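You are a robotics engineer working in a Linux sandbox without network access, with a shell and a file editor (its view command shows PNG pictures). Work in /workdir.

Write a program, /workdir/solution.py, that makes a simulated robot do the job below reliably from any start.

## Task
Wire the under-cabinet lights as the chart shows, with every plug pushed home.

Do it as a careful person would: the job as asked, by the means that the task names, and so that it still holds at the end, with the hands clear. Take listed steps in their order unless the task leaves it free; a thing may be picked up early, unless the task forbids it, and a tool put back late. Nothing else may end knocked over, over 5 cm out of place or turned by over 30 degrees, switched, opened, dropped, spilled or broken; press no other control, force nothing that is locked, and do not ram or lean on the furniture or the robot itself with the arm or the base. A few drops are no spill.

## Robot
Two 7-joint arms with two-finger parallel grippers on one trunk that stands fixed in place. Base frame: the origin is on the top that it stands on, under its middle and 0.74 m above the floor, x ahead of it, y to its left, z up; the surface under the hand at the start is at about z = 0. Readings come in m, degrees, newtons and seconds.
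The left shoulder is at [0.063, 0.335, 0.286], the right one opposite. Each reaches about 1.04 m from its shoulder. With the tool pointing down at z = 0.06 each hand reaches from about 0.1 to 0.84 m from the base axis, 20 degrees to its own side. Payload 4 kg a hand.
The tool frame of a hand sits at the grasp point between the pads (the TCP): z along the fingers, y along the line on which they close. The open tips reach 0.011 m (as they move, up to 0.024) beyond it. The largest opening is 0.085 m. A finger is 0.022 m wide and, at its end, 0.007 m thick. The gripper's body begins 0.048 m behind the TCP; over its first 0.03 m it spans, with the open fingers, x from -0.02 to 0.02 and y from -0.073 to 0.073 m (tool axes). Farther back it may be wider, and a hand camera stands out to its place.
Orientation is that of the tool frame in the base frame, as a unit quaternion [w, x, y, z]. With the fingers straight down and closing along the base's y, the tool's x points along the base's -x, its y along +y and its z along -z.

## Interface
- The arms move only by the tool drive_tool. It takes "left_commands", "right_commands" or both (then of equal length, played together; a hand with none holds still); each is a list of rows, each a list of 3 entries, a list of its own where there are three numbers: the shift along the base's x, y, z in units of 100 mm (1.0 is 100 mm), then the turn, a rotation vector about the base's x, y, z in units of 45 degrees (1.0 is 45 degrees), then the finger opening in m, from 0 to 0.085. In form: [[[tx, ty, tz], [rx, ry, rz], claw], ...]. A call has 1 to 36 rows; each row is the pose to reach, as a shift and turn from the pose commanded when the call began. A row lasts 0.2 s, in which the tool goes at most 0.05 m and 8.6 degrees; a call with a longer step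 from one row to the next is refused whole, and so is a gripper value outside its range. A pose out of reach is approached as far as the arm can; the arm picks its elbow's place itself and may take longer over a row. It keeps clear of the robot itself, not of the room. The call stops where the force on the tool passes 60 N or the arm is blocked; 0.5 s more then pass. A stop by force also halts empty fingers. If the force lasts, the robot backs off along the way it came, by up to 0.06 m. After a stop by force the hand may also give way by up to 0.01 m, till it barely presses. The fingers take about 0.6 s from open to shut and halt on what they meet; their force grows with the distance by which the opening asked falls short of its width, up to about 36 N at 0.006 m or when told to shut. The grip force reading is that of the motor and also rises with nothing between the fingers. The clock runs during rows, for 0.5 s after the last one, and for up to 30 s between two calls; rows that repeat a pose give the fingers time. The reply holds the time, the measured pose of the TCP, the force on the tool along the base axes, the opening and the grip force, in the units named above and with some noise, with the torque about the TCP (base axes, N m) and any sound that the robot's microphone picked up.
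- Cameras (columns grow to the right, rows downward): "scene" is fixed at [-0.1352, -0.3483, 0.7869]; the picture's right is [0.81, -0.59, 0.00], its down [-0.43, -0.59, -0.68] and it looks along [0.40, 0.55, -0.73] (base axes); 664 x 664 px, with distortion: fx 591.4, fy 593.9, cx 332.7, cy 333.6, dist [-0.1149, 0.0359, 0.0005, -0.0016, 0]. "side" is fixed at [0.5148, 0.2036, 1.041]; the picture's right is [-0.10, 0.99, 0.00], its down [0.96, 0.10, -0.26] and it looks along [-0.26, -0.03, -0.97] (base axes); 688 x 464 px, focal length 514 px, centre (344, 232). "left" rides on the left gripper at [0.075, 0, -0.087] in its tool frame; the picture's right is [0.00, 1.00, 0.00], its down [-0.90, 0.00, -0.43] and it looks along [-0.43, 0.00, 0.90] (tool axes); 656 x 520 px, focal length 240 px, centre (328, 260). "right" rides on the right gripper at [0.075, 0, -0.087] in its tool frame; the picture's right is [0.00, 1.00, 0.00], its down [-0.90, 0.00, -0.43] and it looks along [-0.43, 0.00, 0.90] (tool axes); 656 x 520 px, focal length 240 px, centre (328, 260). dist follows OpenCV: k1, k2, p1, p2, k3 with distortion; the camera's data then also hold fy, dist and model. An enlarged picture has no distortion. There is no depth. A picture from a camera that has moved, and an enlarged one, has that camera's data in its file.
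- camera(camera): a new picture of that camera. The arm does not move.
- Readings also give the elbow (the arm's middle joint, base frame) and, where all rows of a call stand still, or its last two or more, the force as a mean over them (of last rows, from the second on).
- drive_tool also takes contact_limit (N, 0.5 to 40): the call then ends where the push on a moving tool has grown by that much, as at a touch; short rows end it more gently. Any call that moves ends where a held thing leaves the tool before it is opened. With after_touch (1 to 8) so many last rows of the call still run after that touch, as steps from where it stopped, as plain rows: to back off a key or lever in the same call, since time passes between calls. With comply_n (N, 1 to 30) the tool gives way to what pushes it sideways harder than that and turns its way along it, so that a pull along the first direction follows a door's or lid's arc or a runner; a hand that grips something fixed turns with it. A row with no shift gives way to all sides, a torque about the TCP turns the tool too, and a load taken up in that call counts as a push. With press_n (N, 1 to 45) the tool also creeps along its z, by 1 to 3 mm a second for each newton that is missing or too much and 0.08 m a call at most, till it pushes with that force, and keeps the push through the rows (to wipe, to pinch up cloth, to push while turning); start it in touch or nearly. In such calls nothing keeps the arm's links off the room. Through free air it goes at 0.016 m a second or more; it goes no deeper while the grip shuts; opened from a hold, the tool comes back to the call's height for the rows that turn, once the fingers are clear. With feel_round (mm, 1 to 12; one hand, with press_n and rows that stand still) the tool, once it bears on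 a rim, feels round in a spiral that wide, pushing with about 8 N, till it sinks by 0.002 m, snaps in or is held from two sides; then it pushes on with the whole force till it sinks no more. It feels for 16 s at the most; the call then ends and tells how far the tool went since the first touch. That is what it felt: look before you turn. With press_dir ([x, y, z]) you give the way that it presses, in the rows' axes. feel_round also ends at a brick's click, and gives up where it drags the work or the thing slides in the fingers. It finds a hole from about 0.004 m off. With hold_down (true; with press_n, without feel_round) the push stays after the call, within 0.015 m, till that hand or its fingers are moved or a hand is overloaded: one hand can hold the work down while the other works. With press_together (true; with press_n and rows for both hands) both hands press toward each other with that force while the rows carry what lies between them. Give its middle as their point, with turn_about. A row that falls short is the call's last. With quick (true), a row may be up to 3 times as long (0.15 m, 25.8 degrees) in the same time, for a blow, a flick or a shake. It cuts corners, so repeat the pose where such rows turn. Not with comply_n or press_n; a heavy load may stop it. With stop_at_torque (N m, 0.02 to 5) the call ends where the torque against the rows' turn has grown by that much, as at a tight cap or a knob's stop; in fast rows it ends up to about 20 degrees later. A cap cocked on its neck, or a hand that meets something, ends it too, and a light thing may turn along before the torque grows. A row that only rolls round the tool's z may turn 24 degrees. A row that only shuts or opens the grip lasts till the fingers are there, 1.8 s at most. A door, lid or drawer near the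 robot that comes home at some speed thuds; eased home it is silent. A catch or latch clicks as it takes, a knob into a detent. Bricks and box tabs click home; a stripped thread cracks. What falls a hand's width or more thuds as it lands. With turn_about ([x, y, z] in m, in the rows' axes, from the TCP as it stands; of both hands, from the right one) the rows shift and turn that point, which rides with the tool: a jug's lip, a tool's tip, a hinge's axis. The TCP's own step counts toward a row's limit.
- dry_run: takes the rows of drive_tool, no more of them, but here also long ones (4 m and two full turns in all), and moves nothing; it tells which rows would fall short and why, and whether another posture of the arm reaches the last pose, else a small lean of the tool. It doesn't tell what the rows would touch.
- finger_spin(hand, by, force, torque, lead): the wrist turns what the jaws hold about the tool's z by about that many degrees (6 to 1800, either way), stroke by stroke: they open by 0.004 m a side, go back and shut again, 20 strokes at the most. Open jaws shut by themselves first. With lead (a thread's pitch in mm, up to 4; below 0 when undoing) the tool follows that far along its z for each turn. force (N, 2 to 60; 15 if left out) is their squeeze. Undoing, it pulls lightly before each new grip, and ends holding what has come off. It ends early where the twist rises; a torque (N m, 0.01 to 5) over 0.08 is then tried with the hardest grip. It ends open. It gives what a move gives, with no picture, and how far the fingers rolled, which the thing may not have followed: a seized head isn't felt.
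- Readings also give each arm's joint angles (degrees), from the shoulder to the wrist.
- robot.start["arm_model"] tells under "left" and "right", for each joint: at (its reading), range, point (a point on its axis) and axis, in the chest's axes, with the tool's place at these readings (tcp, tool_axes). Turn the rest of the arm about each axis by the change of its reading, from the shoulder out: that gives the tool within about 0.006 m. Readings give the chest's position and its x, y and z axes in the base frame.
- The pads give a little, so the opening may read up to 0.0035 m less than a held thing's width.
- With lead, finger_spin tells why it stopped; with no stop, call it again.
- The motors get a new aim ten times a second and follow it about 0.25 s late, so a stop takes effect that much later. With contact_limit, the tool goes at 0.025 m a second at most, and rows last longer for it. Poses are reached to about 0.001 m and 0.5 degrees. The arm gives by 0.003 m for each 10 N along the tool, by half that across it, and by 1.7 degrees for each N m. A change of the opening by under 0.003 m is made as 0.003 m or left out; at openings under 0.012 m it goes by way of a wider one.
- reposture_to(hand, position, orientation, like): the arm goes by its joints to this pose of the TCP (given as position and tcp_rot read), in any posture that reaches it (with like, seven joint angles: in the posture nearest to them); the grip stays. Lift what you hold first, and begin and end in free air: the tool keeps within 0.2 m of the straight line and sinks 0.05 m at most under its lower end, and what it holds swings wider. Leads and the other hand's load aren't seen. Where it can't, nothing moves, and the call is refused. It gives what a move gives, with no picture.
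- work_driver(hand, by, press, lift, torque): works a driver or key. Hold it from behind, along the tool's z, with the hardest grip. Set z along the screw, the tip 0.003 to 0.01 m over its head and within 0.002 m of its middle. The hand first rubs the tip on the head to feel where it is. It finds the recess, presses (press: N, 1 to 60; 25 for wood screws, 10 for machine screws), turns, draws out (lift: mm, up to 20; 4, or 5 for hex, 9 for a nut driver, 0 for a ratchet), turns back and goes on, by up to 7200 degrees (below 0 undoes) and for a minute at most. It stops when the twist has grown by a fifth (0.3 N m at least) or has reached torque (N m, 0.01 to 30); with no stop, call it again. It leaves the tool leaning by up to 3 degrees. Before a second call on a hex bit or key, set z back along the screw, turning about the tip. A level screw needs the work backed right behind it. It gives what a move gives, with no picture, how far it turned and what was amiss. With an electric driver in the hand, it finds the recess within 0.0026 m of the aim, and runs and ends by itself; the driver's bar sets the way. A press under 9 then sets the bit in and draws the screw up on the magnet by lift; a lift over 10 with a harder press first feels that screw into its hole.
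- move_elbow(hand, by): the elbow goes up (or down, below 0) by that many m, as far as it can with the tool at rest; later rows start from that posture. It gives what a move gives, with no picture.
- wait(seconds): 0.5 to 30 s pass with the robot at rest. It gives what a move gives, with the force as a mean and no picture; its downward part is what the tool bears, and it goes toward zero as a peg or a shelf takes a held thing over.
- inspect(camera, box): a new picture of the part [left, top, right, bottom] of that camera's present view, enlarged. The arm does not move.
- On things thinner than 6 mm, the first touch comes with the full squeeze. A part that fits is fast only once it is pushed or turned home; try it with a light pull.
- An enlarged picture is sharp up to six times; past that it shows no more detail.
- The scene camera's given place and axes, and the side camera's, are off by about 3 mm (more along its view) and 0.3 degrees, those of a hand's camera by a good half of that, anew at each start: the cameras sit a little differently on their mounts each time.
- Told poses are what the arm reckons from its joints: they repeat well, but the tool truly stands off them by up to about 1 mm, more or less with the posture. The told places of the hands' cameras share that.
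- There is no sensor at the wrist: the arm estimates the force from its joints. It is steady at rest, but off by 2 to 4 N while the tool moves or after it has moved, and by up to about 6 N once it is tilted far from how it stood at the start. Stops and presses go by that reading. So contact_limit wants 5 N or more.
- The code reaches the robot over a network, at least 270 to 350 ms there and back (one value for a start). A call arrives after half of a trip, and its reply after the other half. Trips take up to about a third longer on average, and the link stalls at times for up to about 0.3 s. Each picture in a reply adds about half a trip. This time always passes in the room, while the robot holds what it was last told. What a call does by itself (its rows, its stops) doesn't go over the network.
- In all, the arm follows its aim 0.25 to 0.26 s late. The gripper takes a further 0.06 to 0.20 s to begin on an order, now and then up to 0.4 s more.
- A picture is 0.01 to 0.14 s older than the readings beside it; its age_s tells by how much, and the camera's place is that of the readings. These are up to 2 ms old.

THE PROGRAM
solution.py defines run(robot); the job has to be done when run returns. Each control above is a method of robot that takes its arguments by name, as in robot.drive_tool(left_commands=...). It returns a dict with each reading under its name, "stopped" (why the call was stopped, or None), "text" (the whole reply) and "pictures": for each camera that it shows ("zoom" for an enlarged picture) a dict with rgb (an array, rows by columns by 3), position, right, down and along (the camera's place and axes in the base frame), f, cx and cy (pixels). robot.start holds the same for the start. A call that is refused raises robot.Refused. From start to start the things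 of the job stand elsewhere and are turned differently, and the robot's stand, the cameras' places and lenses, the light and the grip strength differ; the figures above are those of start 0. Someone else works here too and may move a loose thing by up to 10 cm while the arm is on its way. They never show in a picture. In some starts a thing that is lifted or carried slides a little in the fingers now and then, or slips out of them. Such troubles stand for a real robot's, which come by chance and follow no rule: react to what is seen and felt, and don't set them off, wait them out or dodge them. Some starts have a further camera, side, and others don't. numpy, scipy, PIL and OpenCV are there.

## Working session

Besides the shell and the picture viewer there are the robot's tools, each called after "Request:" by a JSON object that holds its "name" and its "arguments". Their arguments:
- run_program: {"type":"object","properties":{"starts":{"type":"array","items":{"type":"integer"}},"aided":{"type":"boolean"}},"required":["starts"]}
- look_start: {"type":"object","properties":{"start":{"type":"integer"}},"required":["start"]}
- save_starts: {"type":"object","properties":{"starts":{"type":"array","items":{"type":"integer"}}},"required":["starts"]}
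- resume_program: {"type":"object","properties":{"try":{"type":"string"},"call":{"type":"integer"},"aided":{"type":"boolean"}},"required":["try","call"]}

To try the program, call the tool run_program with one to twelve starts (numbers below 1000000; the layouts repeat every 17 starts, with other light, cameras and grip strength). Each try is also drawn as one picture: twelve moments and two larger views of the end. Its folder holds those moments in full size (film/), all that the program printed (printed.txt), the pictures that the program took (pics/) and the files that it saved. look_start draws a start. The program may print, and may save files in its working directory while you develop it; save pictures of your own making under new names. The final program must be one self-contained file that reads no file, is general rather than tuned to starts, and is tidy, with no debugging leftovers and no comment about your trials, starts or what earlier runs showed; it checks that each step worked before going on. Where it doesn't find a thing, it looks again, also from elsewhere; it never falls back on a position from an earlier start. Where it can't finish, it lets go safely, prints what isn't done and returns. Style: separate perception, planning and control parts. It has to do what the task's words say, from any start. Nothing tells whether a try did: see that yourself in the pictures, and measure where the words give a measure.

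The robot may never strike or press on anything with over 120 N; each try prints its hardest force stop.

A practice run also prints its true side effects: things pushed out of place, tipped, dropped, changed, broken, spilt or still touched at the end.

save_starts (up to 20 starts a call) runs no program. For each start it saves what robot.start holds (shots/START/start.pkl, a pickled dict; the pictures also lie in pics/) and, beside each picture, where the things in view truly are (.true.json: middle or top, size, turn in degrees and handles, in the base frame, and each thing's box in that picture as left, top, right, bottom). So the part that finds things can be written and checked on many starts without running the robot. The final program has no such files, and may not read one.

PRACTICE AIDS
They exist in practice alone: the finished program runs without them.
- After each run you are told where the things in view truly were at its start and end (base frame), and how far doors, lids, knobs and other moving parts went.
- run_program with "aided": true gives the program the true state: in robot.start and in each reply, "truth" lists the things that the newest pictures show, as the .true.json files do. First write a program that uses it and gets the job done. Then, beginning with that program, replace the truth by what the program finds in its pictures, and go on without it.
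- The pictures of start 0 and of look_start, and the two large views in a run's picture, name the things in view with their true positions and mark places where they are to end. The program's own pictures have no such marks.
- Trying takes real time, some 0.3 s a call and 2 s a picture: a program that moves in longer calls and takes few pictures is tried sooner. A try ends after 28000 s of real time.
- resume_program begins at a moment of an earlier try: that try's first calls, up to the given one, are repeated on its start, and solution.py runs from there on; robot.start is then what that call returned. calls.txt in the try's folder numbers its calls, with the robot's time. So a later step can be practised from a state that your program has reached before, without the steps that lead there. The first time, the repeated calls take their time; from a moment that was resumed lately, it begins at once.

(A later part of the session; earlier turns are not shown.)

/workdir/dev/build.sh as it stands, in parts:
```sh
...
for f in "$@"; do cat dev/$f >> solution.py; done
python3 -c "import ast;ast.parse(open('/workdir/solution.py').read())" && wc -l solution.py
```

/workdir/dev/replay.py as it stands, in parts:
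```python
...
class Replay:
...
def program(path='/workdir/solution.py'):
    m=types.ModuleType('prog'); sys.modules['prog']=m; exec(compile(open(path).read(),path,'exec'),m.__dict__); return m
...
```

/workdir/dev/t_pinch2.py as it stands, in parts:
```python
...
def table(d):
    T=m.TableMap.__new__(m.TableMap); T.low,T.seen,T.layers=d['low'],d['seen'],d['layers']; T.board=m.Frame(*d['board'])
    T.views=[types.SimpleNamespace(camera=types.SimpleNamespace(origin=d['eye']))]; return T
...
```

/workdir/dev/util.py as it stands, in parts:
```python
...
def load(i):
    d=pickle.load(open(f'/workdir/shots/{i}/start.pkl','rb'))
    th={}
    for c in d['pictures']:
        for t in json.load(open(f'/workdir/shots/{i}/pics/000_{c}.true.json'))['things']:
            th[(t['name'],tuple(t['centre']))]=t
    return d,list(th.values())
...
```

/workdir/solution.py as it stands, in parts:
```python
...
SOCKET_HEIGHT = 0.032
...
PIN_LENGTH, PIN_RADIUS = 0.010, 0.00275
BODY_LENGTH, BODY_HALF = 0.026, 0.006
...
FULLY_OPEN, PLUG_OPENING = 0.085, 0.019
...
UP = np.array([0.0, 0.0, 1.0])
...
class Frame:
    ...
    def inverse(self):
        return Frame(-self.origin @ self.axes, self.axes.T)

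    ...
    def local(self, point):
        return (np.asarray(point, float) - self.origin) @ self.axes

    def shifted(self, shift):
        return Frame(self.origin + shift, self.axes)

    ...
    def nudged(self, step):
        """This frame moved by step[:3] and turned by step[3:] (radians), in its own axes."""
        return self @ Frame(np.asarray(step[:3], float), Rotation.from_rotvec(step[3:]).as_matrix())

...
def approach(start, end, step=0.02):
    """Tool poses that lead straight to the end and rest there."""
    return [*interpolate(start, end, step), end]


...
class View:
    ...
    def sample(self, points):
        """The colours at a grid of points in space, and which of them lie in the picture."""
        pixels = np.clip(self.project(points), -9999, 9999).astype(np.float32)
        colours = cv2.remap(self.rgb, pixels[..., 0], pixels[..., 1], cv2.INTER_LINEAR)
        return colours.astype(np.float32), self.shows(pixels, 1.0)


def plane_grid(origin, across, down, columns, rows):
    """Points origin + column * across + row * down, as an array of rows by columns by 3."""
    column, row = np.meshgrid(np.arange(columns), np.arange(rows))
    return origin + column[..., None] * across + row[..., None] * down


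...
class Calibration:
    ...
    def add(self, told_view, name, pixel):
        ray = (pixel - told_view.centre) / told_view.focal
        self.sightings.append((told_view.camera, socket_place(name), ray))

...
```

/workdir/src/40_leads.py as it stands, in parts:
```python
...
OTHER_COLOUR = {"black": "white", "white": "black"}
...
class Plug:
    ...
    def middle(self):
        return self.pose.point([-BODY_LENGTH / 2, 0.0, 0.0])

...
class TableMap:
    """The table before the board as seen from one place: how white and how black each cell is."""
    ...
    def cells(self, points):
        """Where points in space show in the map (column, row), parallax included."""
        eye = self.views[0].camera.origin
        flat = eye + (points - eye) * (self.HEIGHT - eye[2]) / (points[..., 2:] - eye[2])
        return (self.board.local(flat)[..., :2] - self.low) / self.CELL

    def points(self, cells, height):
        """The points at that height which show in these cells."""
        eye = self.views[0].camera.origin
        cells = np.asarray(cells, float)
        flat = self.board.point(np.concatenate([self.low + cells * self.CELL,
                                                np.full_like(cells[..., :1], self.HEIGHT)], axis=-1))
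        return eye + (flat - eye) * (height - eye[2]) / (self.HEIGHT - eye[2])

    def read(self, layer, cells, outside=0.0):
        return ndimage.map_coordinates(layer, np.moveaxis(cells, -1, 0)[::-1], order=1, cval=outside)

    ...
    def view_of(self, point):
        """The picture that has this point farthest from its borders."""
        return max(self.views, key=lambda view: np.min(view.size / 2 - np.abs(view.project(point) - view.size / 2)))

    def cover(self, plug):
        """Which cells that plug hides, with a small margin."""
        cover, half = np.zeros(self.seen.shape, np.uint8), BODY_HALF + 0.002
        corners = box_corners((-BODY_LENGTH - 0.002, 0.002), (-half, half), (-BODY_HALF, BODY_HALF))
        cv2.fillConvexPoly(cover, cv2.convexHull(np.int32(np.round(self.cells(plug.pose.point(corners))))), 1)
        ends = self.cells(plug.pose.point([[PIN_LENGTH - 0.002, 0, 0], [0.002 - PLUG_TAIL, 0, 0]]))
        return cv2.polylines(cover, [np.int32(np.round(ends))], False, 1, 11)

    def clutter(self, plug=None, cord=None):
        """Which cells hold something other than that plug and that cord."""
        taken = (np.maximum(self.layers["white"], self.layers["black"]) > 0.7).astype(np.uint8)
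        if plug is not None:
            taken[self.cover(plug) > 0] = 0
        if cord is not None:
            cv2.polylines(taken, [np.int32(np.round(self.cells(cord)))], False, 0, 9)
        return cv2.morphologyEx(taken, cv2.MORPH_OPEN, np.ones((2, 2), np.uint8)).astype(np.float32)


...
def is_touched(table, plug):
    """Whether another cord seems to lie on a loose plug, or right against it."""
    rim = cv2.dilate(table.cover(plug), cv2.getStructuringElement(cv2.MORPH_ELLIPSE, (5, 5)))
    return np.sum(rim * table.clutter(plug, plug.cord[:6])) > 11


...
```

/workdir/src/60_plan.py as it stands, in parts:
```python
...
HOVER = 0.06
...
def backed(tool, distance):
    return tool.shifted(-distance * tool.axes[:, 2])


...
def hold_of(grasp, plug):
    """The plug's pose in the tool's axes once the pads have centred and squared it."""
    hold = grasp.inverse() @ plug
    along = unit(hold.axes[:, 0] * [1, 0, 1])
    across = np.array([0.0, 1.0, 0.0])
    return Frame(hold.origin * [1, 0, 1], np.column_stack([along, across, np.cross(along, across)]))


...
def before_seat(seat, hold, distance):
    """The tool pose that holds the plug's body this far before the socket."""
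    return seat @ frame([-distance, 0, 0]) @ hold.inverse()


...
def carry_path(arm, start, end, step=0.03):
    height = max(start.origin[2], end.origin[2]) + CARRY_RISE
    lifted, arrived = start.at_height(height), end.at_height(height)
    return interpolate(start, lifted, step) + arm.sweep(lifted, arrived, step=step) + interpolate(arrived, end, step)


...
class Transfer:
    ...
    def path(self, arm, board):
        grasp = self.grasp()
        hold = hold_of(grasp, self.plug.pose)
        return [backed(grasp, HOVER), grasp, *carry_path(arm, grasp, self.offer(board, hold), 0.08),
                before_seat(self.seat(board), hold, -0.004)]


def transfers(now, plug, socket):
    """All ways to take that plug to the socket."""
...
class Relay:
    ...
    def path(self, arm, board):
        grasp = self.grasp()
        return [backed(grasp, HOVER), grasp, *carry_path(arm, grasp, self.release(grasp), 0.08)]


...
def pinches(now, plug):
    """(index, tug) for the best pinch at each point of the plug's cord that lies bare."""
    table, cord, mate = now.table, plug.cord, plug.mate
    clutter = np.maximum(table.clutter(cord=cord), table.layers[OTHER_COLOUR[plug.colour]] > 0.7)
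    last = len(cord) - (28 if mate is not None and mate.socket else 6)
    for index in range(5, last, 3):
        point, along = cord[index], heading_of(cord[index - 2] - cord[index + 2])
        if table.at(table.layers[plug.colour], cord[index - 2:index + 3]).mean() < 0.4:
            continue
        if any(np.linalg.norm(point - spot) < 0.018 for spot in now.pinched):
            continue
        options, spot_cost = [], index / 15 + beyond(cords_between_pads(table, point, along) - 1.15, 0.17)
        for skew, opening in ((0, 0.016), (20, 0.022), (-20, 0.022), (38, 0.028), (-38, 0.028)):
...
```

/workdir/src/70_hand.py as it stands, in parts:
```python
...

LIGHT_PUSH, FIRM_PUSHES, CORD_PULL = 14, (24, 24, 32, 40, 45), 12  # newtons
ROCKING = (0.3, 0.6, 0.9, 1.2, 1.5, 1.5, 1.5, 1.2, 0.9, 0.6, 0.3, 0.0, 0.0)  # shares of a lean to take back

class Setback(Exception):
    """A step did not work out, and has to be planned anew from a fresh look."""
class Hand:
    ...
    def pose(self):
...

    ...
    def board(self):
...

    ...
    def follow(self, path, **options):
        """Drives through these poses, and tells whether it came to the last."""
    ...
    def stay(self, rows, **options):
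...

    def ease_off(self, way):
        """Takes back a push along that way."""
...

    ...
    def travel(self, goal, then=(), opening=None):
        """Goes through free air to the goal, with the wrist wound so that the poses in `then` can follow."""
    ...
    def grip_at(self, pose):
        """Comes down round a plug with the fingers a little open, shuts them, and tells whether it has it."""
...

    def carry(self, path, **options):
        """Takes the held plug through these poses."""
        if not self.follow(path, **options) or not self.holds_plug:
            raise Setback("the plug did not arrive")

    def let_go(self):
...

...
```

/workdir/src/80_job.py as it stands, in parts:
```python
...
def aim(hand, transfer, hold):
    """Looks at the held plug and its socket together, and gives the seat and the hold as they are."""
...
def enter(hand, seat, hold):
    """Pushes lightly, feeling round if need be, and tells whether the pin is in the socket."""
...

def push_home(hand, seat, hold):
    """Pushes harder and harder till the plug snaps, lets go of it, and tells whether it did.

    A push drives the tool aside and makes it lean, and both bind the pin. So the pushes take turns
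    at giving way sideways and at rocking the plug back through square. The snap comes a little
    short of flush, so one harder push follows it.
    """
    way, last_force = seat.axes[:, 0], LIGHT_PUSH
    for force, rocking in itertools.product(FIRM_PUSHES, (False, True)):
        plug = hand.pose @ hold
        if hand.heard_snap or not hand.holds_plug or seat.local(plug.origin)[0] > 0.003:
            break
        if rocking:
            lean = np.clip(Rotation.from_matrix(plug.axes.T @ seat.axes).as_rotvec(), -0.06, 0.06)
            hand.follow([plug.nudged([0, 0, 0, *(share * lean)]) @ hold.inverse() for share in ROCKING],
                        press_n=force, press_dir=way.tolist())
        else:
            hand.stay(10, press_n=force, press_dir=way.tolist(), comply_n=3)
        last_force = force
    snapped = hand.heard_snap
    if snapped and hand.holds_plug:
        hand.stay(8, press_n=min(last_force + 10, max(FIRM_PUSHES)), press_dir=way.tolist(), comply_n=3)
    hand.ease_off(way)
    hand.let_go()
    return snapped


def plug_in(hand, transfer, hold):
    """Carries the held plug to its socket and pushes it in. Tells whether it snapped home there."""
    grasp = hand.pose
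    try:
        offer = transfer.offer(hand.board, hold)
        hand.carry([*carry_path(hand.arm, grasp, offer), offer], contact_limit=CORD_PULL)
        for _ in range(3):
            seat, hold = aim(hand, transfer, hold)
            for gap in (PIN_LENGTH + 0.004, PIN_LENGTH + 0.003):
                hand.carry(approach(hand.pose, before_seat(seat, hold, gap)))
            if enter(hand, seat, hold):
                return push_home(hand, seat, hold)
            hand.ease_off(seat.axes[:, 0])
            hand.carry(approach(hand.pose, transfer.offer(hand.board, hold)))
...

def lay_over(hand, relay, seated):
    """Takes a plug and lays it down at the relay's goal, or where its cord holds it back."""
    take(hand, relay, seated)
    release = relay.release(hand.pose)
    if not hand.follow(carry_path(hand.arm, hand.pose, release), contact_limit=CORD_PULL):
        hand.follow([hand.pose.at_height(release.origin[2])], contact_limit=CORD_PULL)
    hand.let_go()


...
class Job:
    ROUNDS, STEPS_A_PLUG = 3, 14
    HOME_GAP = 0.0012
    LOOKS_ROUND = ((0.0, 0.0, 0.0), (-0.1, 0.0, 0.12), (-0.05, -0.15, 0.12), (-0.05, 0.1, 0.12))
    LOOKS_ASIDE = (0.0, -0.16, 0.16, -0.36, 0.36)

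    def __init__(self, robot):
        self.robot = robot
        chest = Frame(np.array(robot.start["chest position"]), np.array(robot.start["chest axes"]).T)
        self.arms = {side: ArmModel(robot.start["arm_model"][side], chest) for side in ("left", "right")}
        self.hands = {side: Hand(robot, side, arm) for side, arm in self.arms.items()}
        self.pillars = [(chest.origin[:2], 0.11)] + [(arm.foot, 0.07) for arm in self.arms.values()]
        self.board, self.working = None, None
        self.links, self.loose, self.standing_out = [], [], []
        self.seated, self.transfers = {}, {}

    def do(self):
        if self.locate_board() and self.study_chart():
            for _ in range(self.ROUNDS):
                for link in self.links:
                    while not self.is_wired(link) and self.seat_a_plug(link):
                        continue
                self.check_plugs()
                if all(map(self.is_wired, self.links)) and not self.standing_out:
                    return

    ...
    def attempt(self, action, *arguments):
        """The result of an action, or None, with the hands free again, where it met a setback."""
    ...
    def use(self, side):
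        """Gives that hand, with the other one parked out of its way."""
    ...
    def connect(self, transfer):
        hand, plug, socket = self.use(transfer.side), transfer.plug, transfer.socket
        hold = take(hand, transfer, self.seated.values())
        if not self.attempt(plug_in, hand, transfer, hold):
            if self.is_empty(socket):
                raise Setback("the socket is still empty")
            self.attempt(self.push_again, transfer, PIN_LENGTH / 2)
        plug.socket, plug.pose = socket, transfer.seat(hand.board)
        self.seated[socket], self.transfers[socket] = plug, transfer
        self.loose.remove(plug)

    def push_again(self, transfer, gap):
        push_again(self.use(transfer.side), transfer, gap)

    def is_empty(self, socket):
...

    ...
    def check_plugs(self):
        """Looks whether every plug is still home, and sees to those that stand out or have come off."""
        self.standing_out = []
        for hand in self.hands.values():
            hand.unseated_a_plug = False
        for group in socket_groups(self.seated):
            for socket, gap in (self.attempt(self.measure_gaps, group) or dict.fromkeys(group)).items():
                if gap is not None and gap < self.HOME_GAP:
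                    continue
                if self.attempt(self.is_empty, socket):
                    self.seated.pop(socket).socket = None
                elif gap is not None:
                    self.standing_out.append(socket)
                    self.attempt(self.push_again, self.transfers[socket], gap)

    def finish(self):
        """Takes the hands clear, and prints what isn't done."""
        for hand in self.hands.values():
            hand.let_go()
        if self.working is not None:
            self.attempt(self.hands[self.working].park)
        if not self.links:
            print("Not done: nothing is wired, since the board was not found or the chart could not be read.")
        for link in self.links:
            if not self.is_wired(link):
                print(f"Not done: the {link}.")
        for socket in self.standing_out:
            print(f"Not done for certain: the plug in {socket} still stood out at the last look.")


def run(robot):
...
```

View /workdir/dev/m0.png

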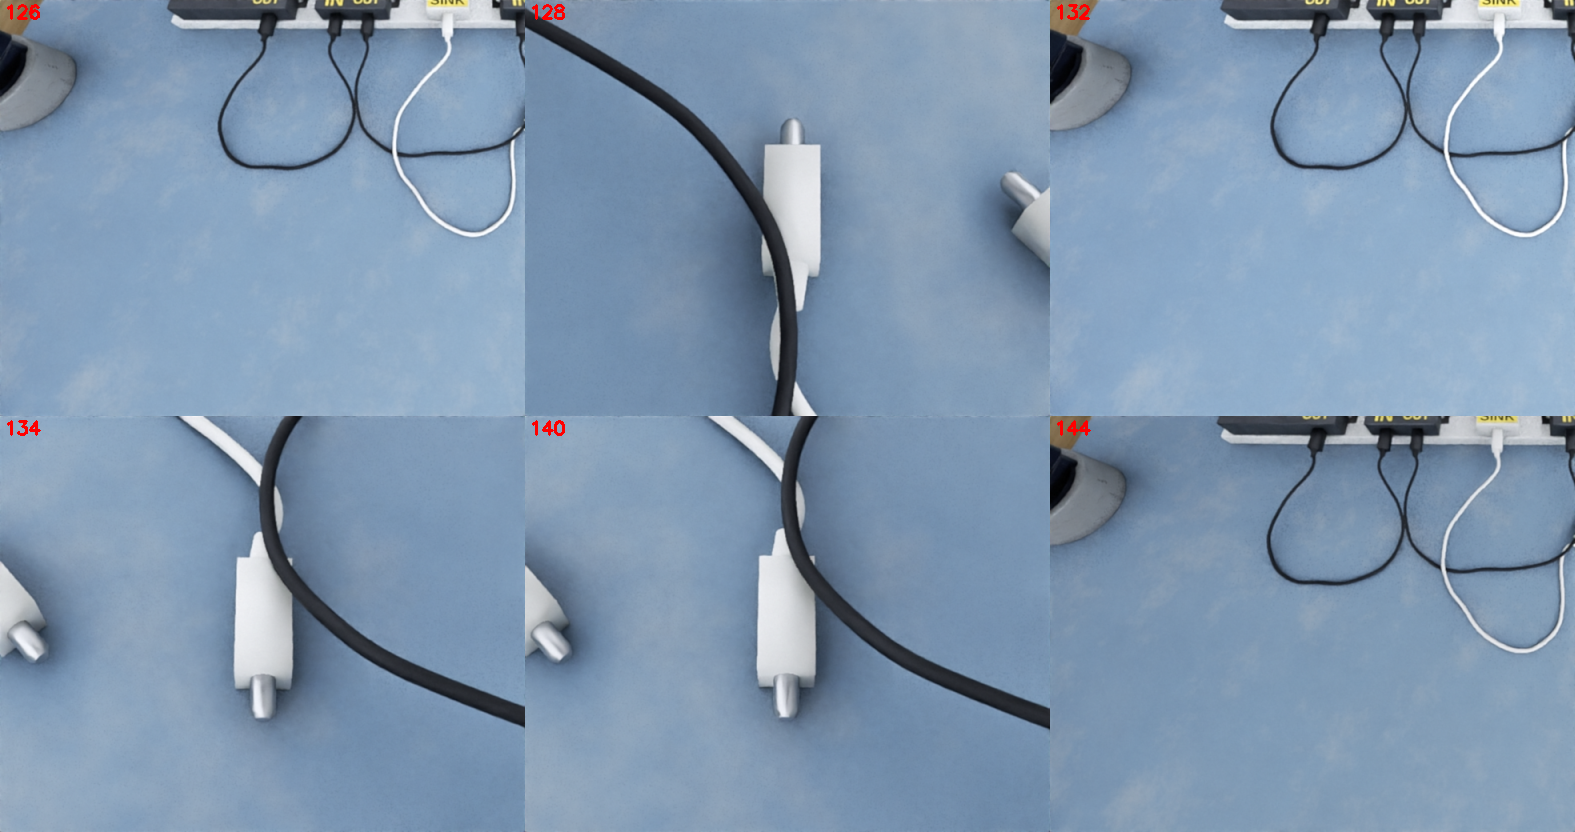

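```bash
cd /workdir; cp -r src dev/src_before_unplug; python3 - <<'E'
def sub(p,old,new):
    s=open(p).read(); assert s.count(old)==1,(p,old,s.count(old)); open(p,'w').write(s.replace(old,new))
p='src/40_leads.py'
sub(p,'''    def clutter(self, plug=None, cord=None):
        """Which cells hold something other than that plug and that cord."""
        taken = (np.maximum(self.layers["white"], self.layers["black"]) > 0.7).astype(np.uint8)
        if plug is not None:
            taken[self.cover(plug) > 0] = 0
        if cord is not None:
            cv2.polylines(taken, [np.int32(np.round(self.cells(cord)))], False, 0, 9)
        return cv2.morphologyEx(taken, cv2.MORPH_OPEN, np.ones((2, 2), np.uint8)).astype(np.float32)
''','''    def clutter(self, plug, cord=None):
        """Which cells hold something other than that plug and that stretch of its cord."""
        own, other = (np.uint8(self.layers[colour] > 0.7) for colour in (plug.colour, OTHER_COLOUR[plug.colour]))
        if cord is not None:
            cv2.polylines(own, [np.int32(np.round(self.cells(cord)))], False, 0, 9)
        taken = (own | other) * (1 - self.cover(plug))
        return cv2.morphologyEx(taken, cv2.MORPH_OPEN, np.ones((2, 2), np.uint8)).astype(np.float32)
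''')
sub(p,'''    """Whether another cord seems to lie on a loose plug, or right against it."""
    rim = cv2.dilate(table.cover(plug), cv2.getStructuringElement(cv2.MORPH_ELLIPSE, (5, 5)))
    return np.sum(rim * table.clutter(plug, plug.cord[:6])) > 11
''','''    """Whether another cord seems to lie on a loose plug, or right against it. One at the pin counts most."""
    rim = cv2.dilate(table.cover(plug), cv2.getStructuringElement(cv2.MORPH_ELLIPSE, (5, 5)))
    touches = np.argwhere(rim * table.clutter(plug, plug.cord[:6]))[:, ::-1]
    at_pin = plug.pose.local(table.points(touches, plug.middle[2]))[:, 0] > 0
    return len(touches) + 2 * at_pin.sum() > 11
''')
p='src/60_plan.py'
sub(p,'''    clutter = np.maximum(table.clutter(cord=cord), table.layers[OTHER_COLOUR[plug.colour]] > 0.7)
''','''    clutter = table.clutter(plug, cord)
''')
p='src/70_hand.py'
sub(p,'LIGHT_PUSH, FIRM_PUSHES, CORD_PULL = 14, (24, 24, 32, 40, 45), 12  # newtons\n',
      'LIGHT_PUSH, FIRM_PUSHES, EXTRA_PUSH = 14, (24, 24, 30, 36), 8  # newtons\nCORD_PULL, PLUG_PULL = 12, 40\n')
sub(p,'''        if not self.follow(path, **options) or not self.holds_plug:
''','''        if not (self.holds_plug and self.follow(path, **options) and self.holds_plug):
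''')
p='src/80_job.py'
s=open(p).read(); a=s.index('def push_home'); b=s.index('def lay_over')
s=s[:a]+'''def push_home(hand, seat, hold):
    """Pushes harder and harder till the plug snaps, and tells whether it did.

    A push drives the tool aside and makes it lean, and both bind the pin. So the pushes take turns
    at giving way sideways and at rocking the plug back through square. The snap comes a little
    short of flush, so one harder push follows it.
    """
    way, last_force = seat.axes[:, 0], LIGHT_PUSH
    for force, rocking in itertools.product(FIRM_PUSHES, (False, True)):
        plug = hand.pose @ hold
        if hand.heard_snap or not hand.holds_plug or seat.local(plug.origin)[0] > 0.004:
            break
        if rocking:
            lean = np.clip(Rotation.from_matrix(plug.axes.T @ seat.axes).as_rotvec(), -0.06, 0.06)
            hand.follow([plug.nudged([0, 0, 0, *(share * lean)]) @ hold.inverse() for share in ROCKING],
                        press_n=force, press_dir=way.tolist())
        else:
            hand.stay(10, press_n=force, press_dir=way.tolist(), comply_n=3)
        last_force = force
    snapped = hand.heard_snap
    if snapped and hand.holds_plug:
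        hand.stay(8, press_n=min(last_force + EXTRA_PUSH, max(FIRM_PUSHES)), press_dir=way.tolist(), comply_n=3)
    return snapped


def draw_back(hand, transfer, hold):
    """Draws the held plug straight off its socket, and back to where it is offered."""
    way = transfer.seat(hand.board).axes[:, 0]
    hand.ease_off(way)
    hand.carry([hand.pose.shifted(-0.015 * way)], contact_limit=PLUG_PULL)
    hand.carry(approach(hand.pose, transfer.offer(hand.board, hold)))


def leave_seated(hand, seat):
    hand.ease_off(seat.axes[:, 0])
    hand.let_go()


def plug_in(hand, transfer, hold):
    """Carries the held plug to its socket and pushes it home. One that won't go is put back where it lay."""
    grasp = hand.pose
    try:
        offer = transfer.offer(hand.board, hold)
        hand.carry([*carry_path(hand.arm, grasp, offer), offer], contact_limit=CORD_PULL)
        for _ in range(3):
            seat, hold = aim(hand, transfer, hold)
            for gap in (PIN_LENGTH + 0.004, PIN_LENGTH + 0.003):
                hand.carry(approach(hand.pose, before_seat(seat, hold, gap)))
            entered = enter(hand, seat, hold)
            if entered and push_home(hand, seat, hold):
                leave_seated(hand, seat)
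                return True
            draw_back(hand, transfer, hold)
            if entered:
                raise Setback("the plug did not snap home")
        raise Setback("the pin did not find the socket")
    except Setback:
        if hand.holds_plug:
            hand.follow(carry_path(hand.arm, hand.pose, grasp.shifted(0.003 * UP)), contact_limit=CORD_PULL)
        raise


def push_again(hand, transfer, gap):
    """Takes a plug anew that stands out of its socket by about that gap, and tells whether it snaps home now.

    If it doesn't, something is caught behind it. It is then drawn out and laid down, to be freed.
    """
    seat, hold = transfer.seat(hand.board), hold_of(transfer.grasp(), transfer.plug.pose)
    grip = before_seat(seat, hold, gap)
    hand.travel(backed(grip, HOVER), [grip], PLUG_OPENING)
    if not hand.grip_at(grip):
        raise Setback("the plug is not in its socket")
    if push_home(hand, seat, hold):
        leave_seated(hand, seat)
        return True
    draw_back(hand, transfer, hold)
    aside = hand.pose.shifted(-0.025 * seat.axes[:, 0])
    hand.follow([aside, aside.shifted((BODY_HALF + 0.004 - SOCKET_HEIGHT) * UP)], contact_limit=CORD_PULL)
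    hand.let_go()
    return False


'''+s[b:]
open(p,'w').write(s)
sub(p,'''        self.links, self.loose, self.standing_out = [], [], []
        self.seated, self.transfers = {}, {}
''','''        self.links, self.loose = [], []
        self.seated, self.transfers, self.standing_out = {}, {}, {}
''')
sub(p,'''            for _ in range(self.ROUNDS):
                for link in self.links:
''','''            for _ in range(self.ROUNDS):
                for socket, gap in self.standing_out.items():
                    self.attempt(self.mend, socket, gap)
                for link in self.links:
''')
sub(p,'ROUNDS, STEPS_A_PLUG = 3, 14','ROUNDS, STEPS_A_PLUG = 4, 14')
sub(p,'''        if not self.attempt(plug_in, hand, transfer, hold):
            if self.is_empty(socket):
                raise Setback("the socket is still empty")
            self.attempt(self.push_again, transfer, PIN_LENGTH / 2)
        plug.socket, plug.pose = socket, transfer.seat(hand.board)
        self.seated[socket], self.transfers[socket] = plug, transfer
        self.loose.remove(plug)

    def push_again(self, transfer, gap):
        push_again(self.use(transfer.side), transfer, gap)
''','''        snapped = self.attempt(plug_in, hand, transfer, hold)
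        if not snapped and self.is_empty(socket):
            raise Setback("the socket is still empty")
        plug.socket, plug.pose = socket, transfer.seat(hand.board)
        self.seated[socket], self.transfers[socket] = plug, transfer
        self.loose.remove(plug)
        if not snapped:
            self.mend(socket, PIN_LENGTH / 2)

    def mend(self, socket, gap):
        """Sees to a plug that stands out of its socket."""
        transfer = self.transfers[socket]
        hand = self.use(transfer.side)
        if not self.attempt(push_again, hand, transfer, gap):
            self.strike_off_if_empty(socket)
        hand.unseated_a_plug = False

    def strike_off_if_empty(self, socket):
        if self.attempt(self.is_empty, socket):
            self.seated.pop(socket).socket = None
''')
sub(p,'''        """Looks whether every plug is still home, and sees to those that stand out or have come off."""
        self.standing_out = []
''','''        """Looks whether every plug is still home, and notes those that stand out or have come off."""
        self.standing_out = {}
''')
sub(p,'''                if gap is not None and gap < self.HOME_GAP:
                    continue
                if self.attempt(self.is_empty, socket):
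                    self.seated.pop(socket).socket = None
                elif gap is not None:
                    self.standing_out.append(socket)
                    self.attempt(self.push_again, self.transfers[socket], gap)
''','''                if gap is None or gap > self.HOME_GAP:
                    self.strike_off_if_empty(socket)
                    if gap is not None and socket in self.seated:
                        self.standing_out[socket] = gap
''')
sub(p,'''            print(f"Not done for certain: the plug in {socket} still stood out at the last look.")''',
'''            print(f"Not done: the plug in {socket} is not pushed home.")''')
E
dev/build.sh hooks.py spies.py; cd dev; cat > t_touch.py <<'E'
import sys,pickle,glob; sys.path.insert(0,'/workdir/dev')
import numpy as np, cv2, replay
new=replay.program(); crops=[]; seen=set(); run=sys.argv[1]
R=replay.Replay(run); m=replay.program(R.dir+'/solution.py'); f=m.Job.survey; counts=[]; old_touched=m.is_touched
def survey(job,y):
    t=f(job,y); T=new.TableMap.__new__(new.TableMap); T.__dict__.update(t.__dict__)
    for p in job.loose:
        a,b=bool(old_touched(t,p)),bool(new.is_touched(T,p)); counts.append((a,b))
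        key=(tuple((p.middle[:2]/0.012).round()),a,b)
        if a!=b and key not in seen:
            seen.add(key); v=t.view_of(p.middle)
            g=new.plane_grid(p.middle-0.035*(t.board.axes[:,0]+t.board.axes[:,1]),t.board.axes[:,0]*0.0005,t.board.axes[:,1]*0.0005,140,140)
            c=np.ascontiguousarray(v.sample(g)[0].astype(np.uint8)[::-1,:,::-1]); cv2.putText(c,f'{run[-4:]} {R.n} {b}',(2,12),0,0.42,(0,0,255),1); crops.append(c)
    return t
m.Job.survey=survey; m.run(R); print(run,len(counts),'flagged',np.sum(counts,axis=0),end='; '); pickle.dump(crops,open(f'/tmp/touch_{run}.pkl','wb'))
E
rm -f /tmp/touch_*; ls ../runs | grep -E '^(019|020|023_start5110)' | xargs -P2 -n1 python3 t_touch.py; python3 -c "
import glob,pickle,numpy as np,cv2
crops=[c for f in sorted(glob.glob('/tmp/touch_*')) for c in pickle.load(open(f,'rb'))]
while len(crops)%10: crops.append(np.zeros_like(crops[0]))
cv2.imwrite('m0.png',np.vstack([np.hstack(crops[i:i+10]) for i in range(0,len(crops),10)]))"
```

```text
2171 solution.py
019_start4082 58 flagged [13 14]; 019_start4085 68 flagged [3 6]; 019_start4087 52 flagged [2 2]; 019_start4086 91 flagged [15 20]; 019_start4092 72 flagged [10 11]; 019_start4093 68 flagged [ 9 11]; 019_start4094 58 flagged [11 12]; 019_start4095 67 flagged [ 7 10]; 019_start4096 72 flagged [ 8 11]; 020_start5100 59 flagged [10 11]; 020_start5101 55 flagged [6 8]; 020_start5103 51 flagged [1 2]; 020_start5108 47 flagged [0 5]; 020_start5104 58 flagged [6 7]; 020_start5110 64 flagged [5 6]; 020_start5109 85 flagged [18 21]; 020_start5111 56 flagged [2 4]; 020_start5112 63 flagged [11 11]; 020_start5115 59 flagged [7 8]; 023_start5110 68 flagged [4 7]; 
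```

View /workdir/dev/m0.png

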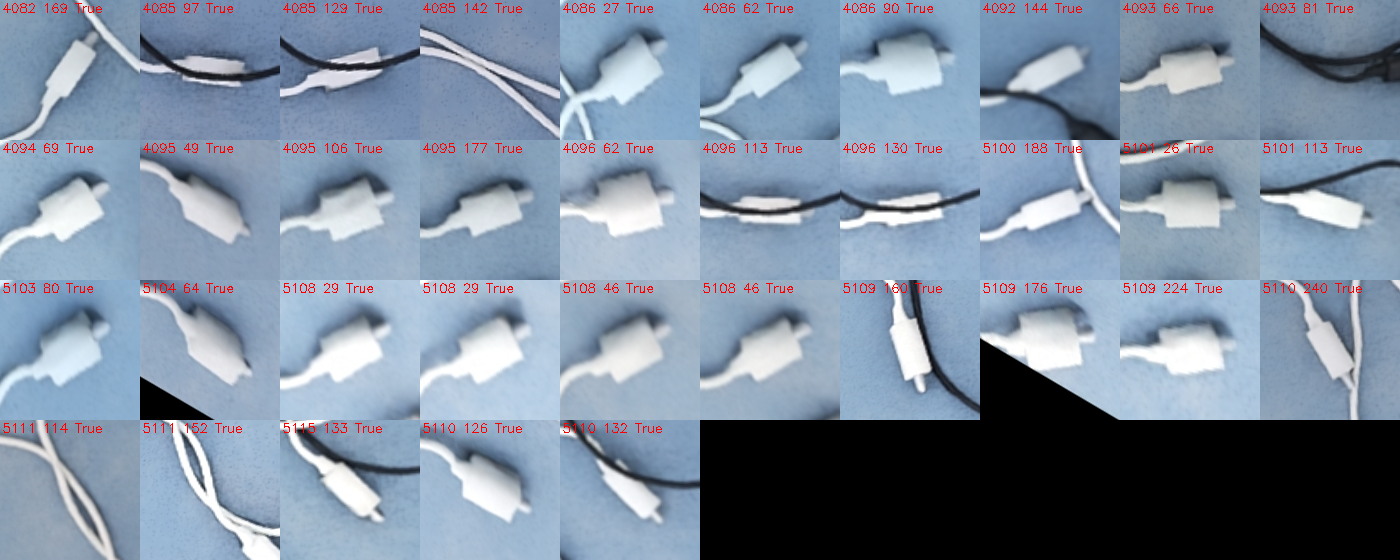

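```bash
cd /workdir && ls && wc -l src/*.py && cat dev/build.sh && cat src/00_head.py src/10_geometry.py
```

```text
dev
pics
runs
shots
solution.py
src
start0
    43 src/00_head.py
   160 src/10_geometry.py
   149 src/20_board.py
   174 src/30_plug.py
   340 src/40_leads.py
    94 src/50_chart.py
   540 src/60_plan.py
   202 src/70_hand.py
   375 src/80_job.py
  2077 total
#!/bin/bash
# build.sh            -> final program
# build.sh a.py b.py  -> program + dev files appended
cd /workdir
cat src/*.py > solution.py
for f in "$@"; do cat dev/$f >> solution.py; done
python3 -c "import ast;ast.parse(open('/workdir/solution.py').read())" && wc -l solution.py
"""Wire the under-cabinet lights as the chart shows, with every plug pushed home.

The file has four parts: geometry, perception, planning and control.
Lengths are in metres and angles in degrees unless a name says otherwise.
"""
import contextlib
import itertools
import re
from dataclasses import dataclass, field, replace

import cv2
import numpy as np
from scipy import ndimage
from scipy.spatial.transform import Rotation

# The board, in its own axes: x into the sockets, y to the left, z up from the
# table, with the origin under the controller's IN socket.
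SOCKETS = {
    "DRIVER OUT": 0.3035, "DIMMER IN": 0.2225, "DIMMER OUT": 0.1845, "SINK": 0.088,
    "CONTROLLER IN": 0.0, "CONTROLLER 1": -0.038, "CONTROLLER 2": -0.076,
    "CONTROLLER 3": -0.114, "RANGE": -0.217, "PANTRY": -0.332,
}
SOCKET_HEIGHT = 0.032
SOCKET_RADIUS = 0.0033
LABEL_DEPTH, LABEL_HEIGHT = 0.013, 0.046
BOARD_FRONT, BOARD_BACK, BOARD_LEFT, BOARD_RIGHT = -0.011, 0.10, 0.43, -0.41
BOARD_TOP = 0.018
CHART_FOOT, CHART_SLOPE = 0.15, (0.175, 0.0, 0.265)  # the chart leans back, behind the board

# A plug, in its own axes: x along the pin, with the origin where the pin leaves the body.
PIN_LENGTH, PIN_RADIUS = 0.010, 0.00275
BODY_LENGTH, BODY_HALF = 0.026, 0.006
SLEEVE_LENGTH, SLEEVE_RADII = 0.009, (0.0036, 0.0024)
PLUG_TAIL = BODY_LENGTH + SLEEVE_LENGTH
CORD_RADIUS, CORD_LENGTH = 0.0018, 0.406

# The gripper, in tool axes.
FINGER_REACH, FINGER_HALF_WIDTH, FINGER_THICKNESS = 0.024, 0.011, 0.007
FULLY_OPEN, PLUG_OPENING = 0.085, 0.019
LOW_TIPS, HIGH_TIPS = 0.002, 0.0048  # over the table; the high ones pass over a cord
FINGERS_IN_VIEW = 0.14  # slope in a hand camera's picture below which the open fingers begin


# =============================================================================
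# Geometry
# =============================================================================

UP = np.array([0.0, 0.0, 1.0])
FINGERS_DOWN = np.diag([-1.0, 1.0, -1.0])


def wrap(angle):
    return (angle + 180.0) % 360.0 - 180.0


def unit(vector):
    return vector / np.maximum(np.linalg.norm(vector, axis=-1, keepdims=True), 1e-12)


def heading_of(vector):
    return np.degrees(np.arctan2(vector[1], vector[0]))


def beyond(excess, scale):
    """A cost that is zero up to an excess of zero, and one at `scale`."""
    return (np.maximum(excess, 0) / scale) ** 2


def turn(heading=0.0, roll=0.0, pitch=0.0):
    """Axes that head so, are rolled about that heading, and then raise their x by pitch."""
    return Rotation.from_euler("ZXY", [heading, roll, -pitch], degrees=True).as_matrix()


def turn_angles(axes):
    heading, roll, dip = Rotation.from_matrix(axes).as_euler("ZXY", degrees=True)
    return np.array([heading, roll, -dip])


@dataclass(frozen=True)
class Frame:
    """A place and three axes (the columns of `axes`)."""
    origin: np.ndarray
    axes: np.ndarray

    def __matmul__(self, other):
        return Frame(self.point(other.origin), self.axes @ other.axes)

    def inverse(self):
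        return Frame(-self.origin @ self.axes, self.axes.T)

    def point(self, local):
        return self.origin + np.asarray(local, float) @ self.axes.T

    def local(self, point):
        return (np.asarray(point, float) - self.origin) @ self.axes

    def shifted(self, shift):
        return Frame(self.origin + shift, self.axes)

    def at_height(self, height):
        return Frame(np.array([self.origin[0], self.origin[1], height]), self.axes)

    def nudged(self, step):
        """This frame moved by step[:3] and turned by step[3:] (radians), in its own axes."""
        return self @ Frame(np.asarray(step[:3], float), Rotation.from_rotvec(step[3:]).as_matrix())

    @property
    def heading(self):
        return heading_of(self.axes[:, 0])


def frame(origin, heading=0.0, roll=0.0, pitch=0.0):
    return Frame(np.array(origin, float), turn(heading, roll, pitch))


def tool_frame(origin, heading=0.0, roll=0.0, pitch=0.0):
    """A tool pose: fingers down, the camera behind, leaning forward by pitch."""
    return Frame(np.array(origin, float), turn(heading, roll, pitch) @ FINGERS_DOWN)


def tool_angles(pose):
    return turn_angles(pose.axes @ FINGERS_DOWN)


def angle_between(first, second):
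    return np.degrees(Rotation.from_matrix(first.axes.T @ second.axes).magnitude())


def interpolate(start, end, step, spin=0.0, turn_step=8.0):
    """Tool poses from start (left out) to end; spin adds whole turns about the vertical."""
    angles = tool_angles(start)
    change = wrap(tool_angles(end) - angles) + [spin, 0.0, 0.0]
    shift = end.origin - start.origin
    count = int(max(1, np.ceil(np.linalg.norm(shift) / step), np.ceil(np.abs(change).sum() / turn_step)))
    return [tool_frame(start.origin + shift * share, *(angles + change * share))
            for share in np.arange(1, count + 1) / count]


def approach(start, end, step=0.02):
    """Tool poses that lead straight to the end and rest there."""
    return [*interpolate(start, end, step), end]


@dataclass(frozen=True)
class View:
    """A picture with its camera (axes: right, down, along). Pixel centres are whole numbers."""
    rgb: np.ndarray
    camera: Frame
    focal: np.ndarray
    centre: np.ndarray
    distortion: tuple = ()

    @staticmethod
    def of(picture):
        axes = np.column_stack([picture["right"], picture["down"], picture["along"]])
        camera = Frame(np.array(picture["position"], float), Rotation.from_matrix(axes).as_matrix())
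        return View(np.asarray(picture["rgb"]), camera,
                    np.array([picture["f"], picture.get("fy", picture["f"])], float),
                    np.array([picture["cx"], picture["cy"]], float) - 0.5,
                    tuple(picture.get("dist", ())))

    @property
    def size(self):
        return np.array(self.rgb.shape[1::-1])

    def project(self, points):
        local = self.camera.local(points)
        flat = local[..., :2] / np.maximum(local[..., 2:], 1e-4)
        if any(self.distortion):
            k1, k2, p1, p2, k3 = self.distortion[:5]
            x, y = np.clip(flat[..., 0], -1.2, 1.2), np.clip(flat[..., 1], -1.2, 1.2)
            r2 = x * x + y * y
            gain = 1 + r2 * (k1 + r2 * (k2 + r2 * k3))
            flat = np.stack([x * gain + 2 * p1 * x * y + p2 * (r2 + 2 * x * x),
                             y * gain + p1 * (r2 + 2 * y * y) + 2 * p2 * x * y], axis=-1)
        return flat * self.focal + self.centre

    def shows(self, pixels, margin=0.0):
        return np.all((pixels >= margin) & (pixels <= self.size - 1 - margin), axis=-1)

    def sample(self, points):
        """The colours at a grid of points in space, and which of them lie in the picture."""
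        pixels = np.clip(self.project(points), -9999, 9999).astype(np.float32)
        colours = cv2.remap(self.rgb, pixels[..., 0], pixels[..., 1], cv2.INTER_LINEAR)
        return colours.astype(np.float32), self.shows(pixels, 1.0)


def plane_grid(origin, across, down, columns, rows):
    """Points origin + column * across + row * down, as an array of rows by columns by 3."""
    column, row = np.meshgrid(np.arange(columns), np.arange(rows))
    return origin + column[..., None] * across + row[..., None] * down


def robust_fit(misses_of, values, soft, rounds=6):
    """Makes both the misses and the values small; misses far beyond `soft` hardly count."""
    for _ in range(rounds):
        misses = misses_of(values)
        slopes = np.column_stack([(misses_of(values + step) - misses) / 1e-4 for step in 1e-4 * np.eye(len(values))])
        weighted = slopes.T / (1 + (misses / soft) ** 2)
        values = values - np.linalg.solve(weighted @ slopes + np.eye(len(values)), weighted @ misses + values)
    return values
```

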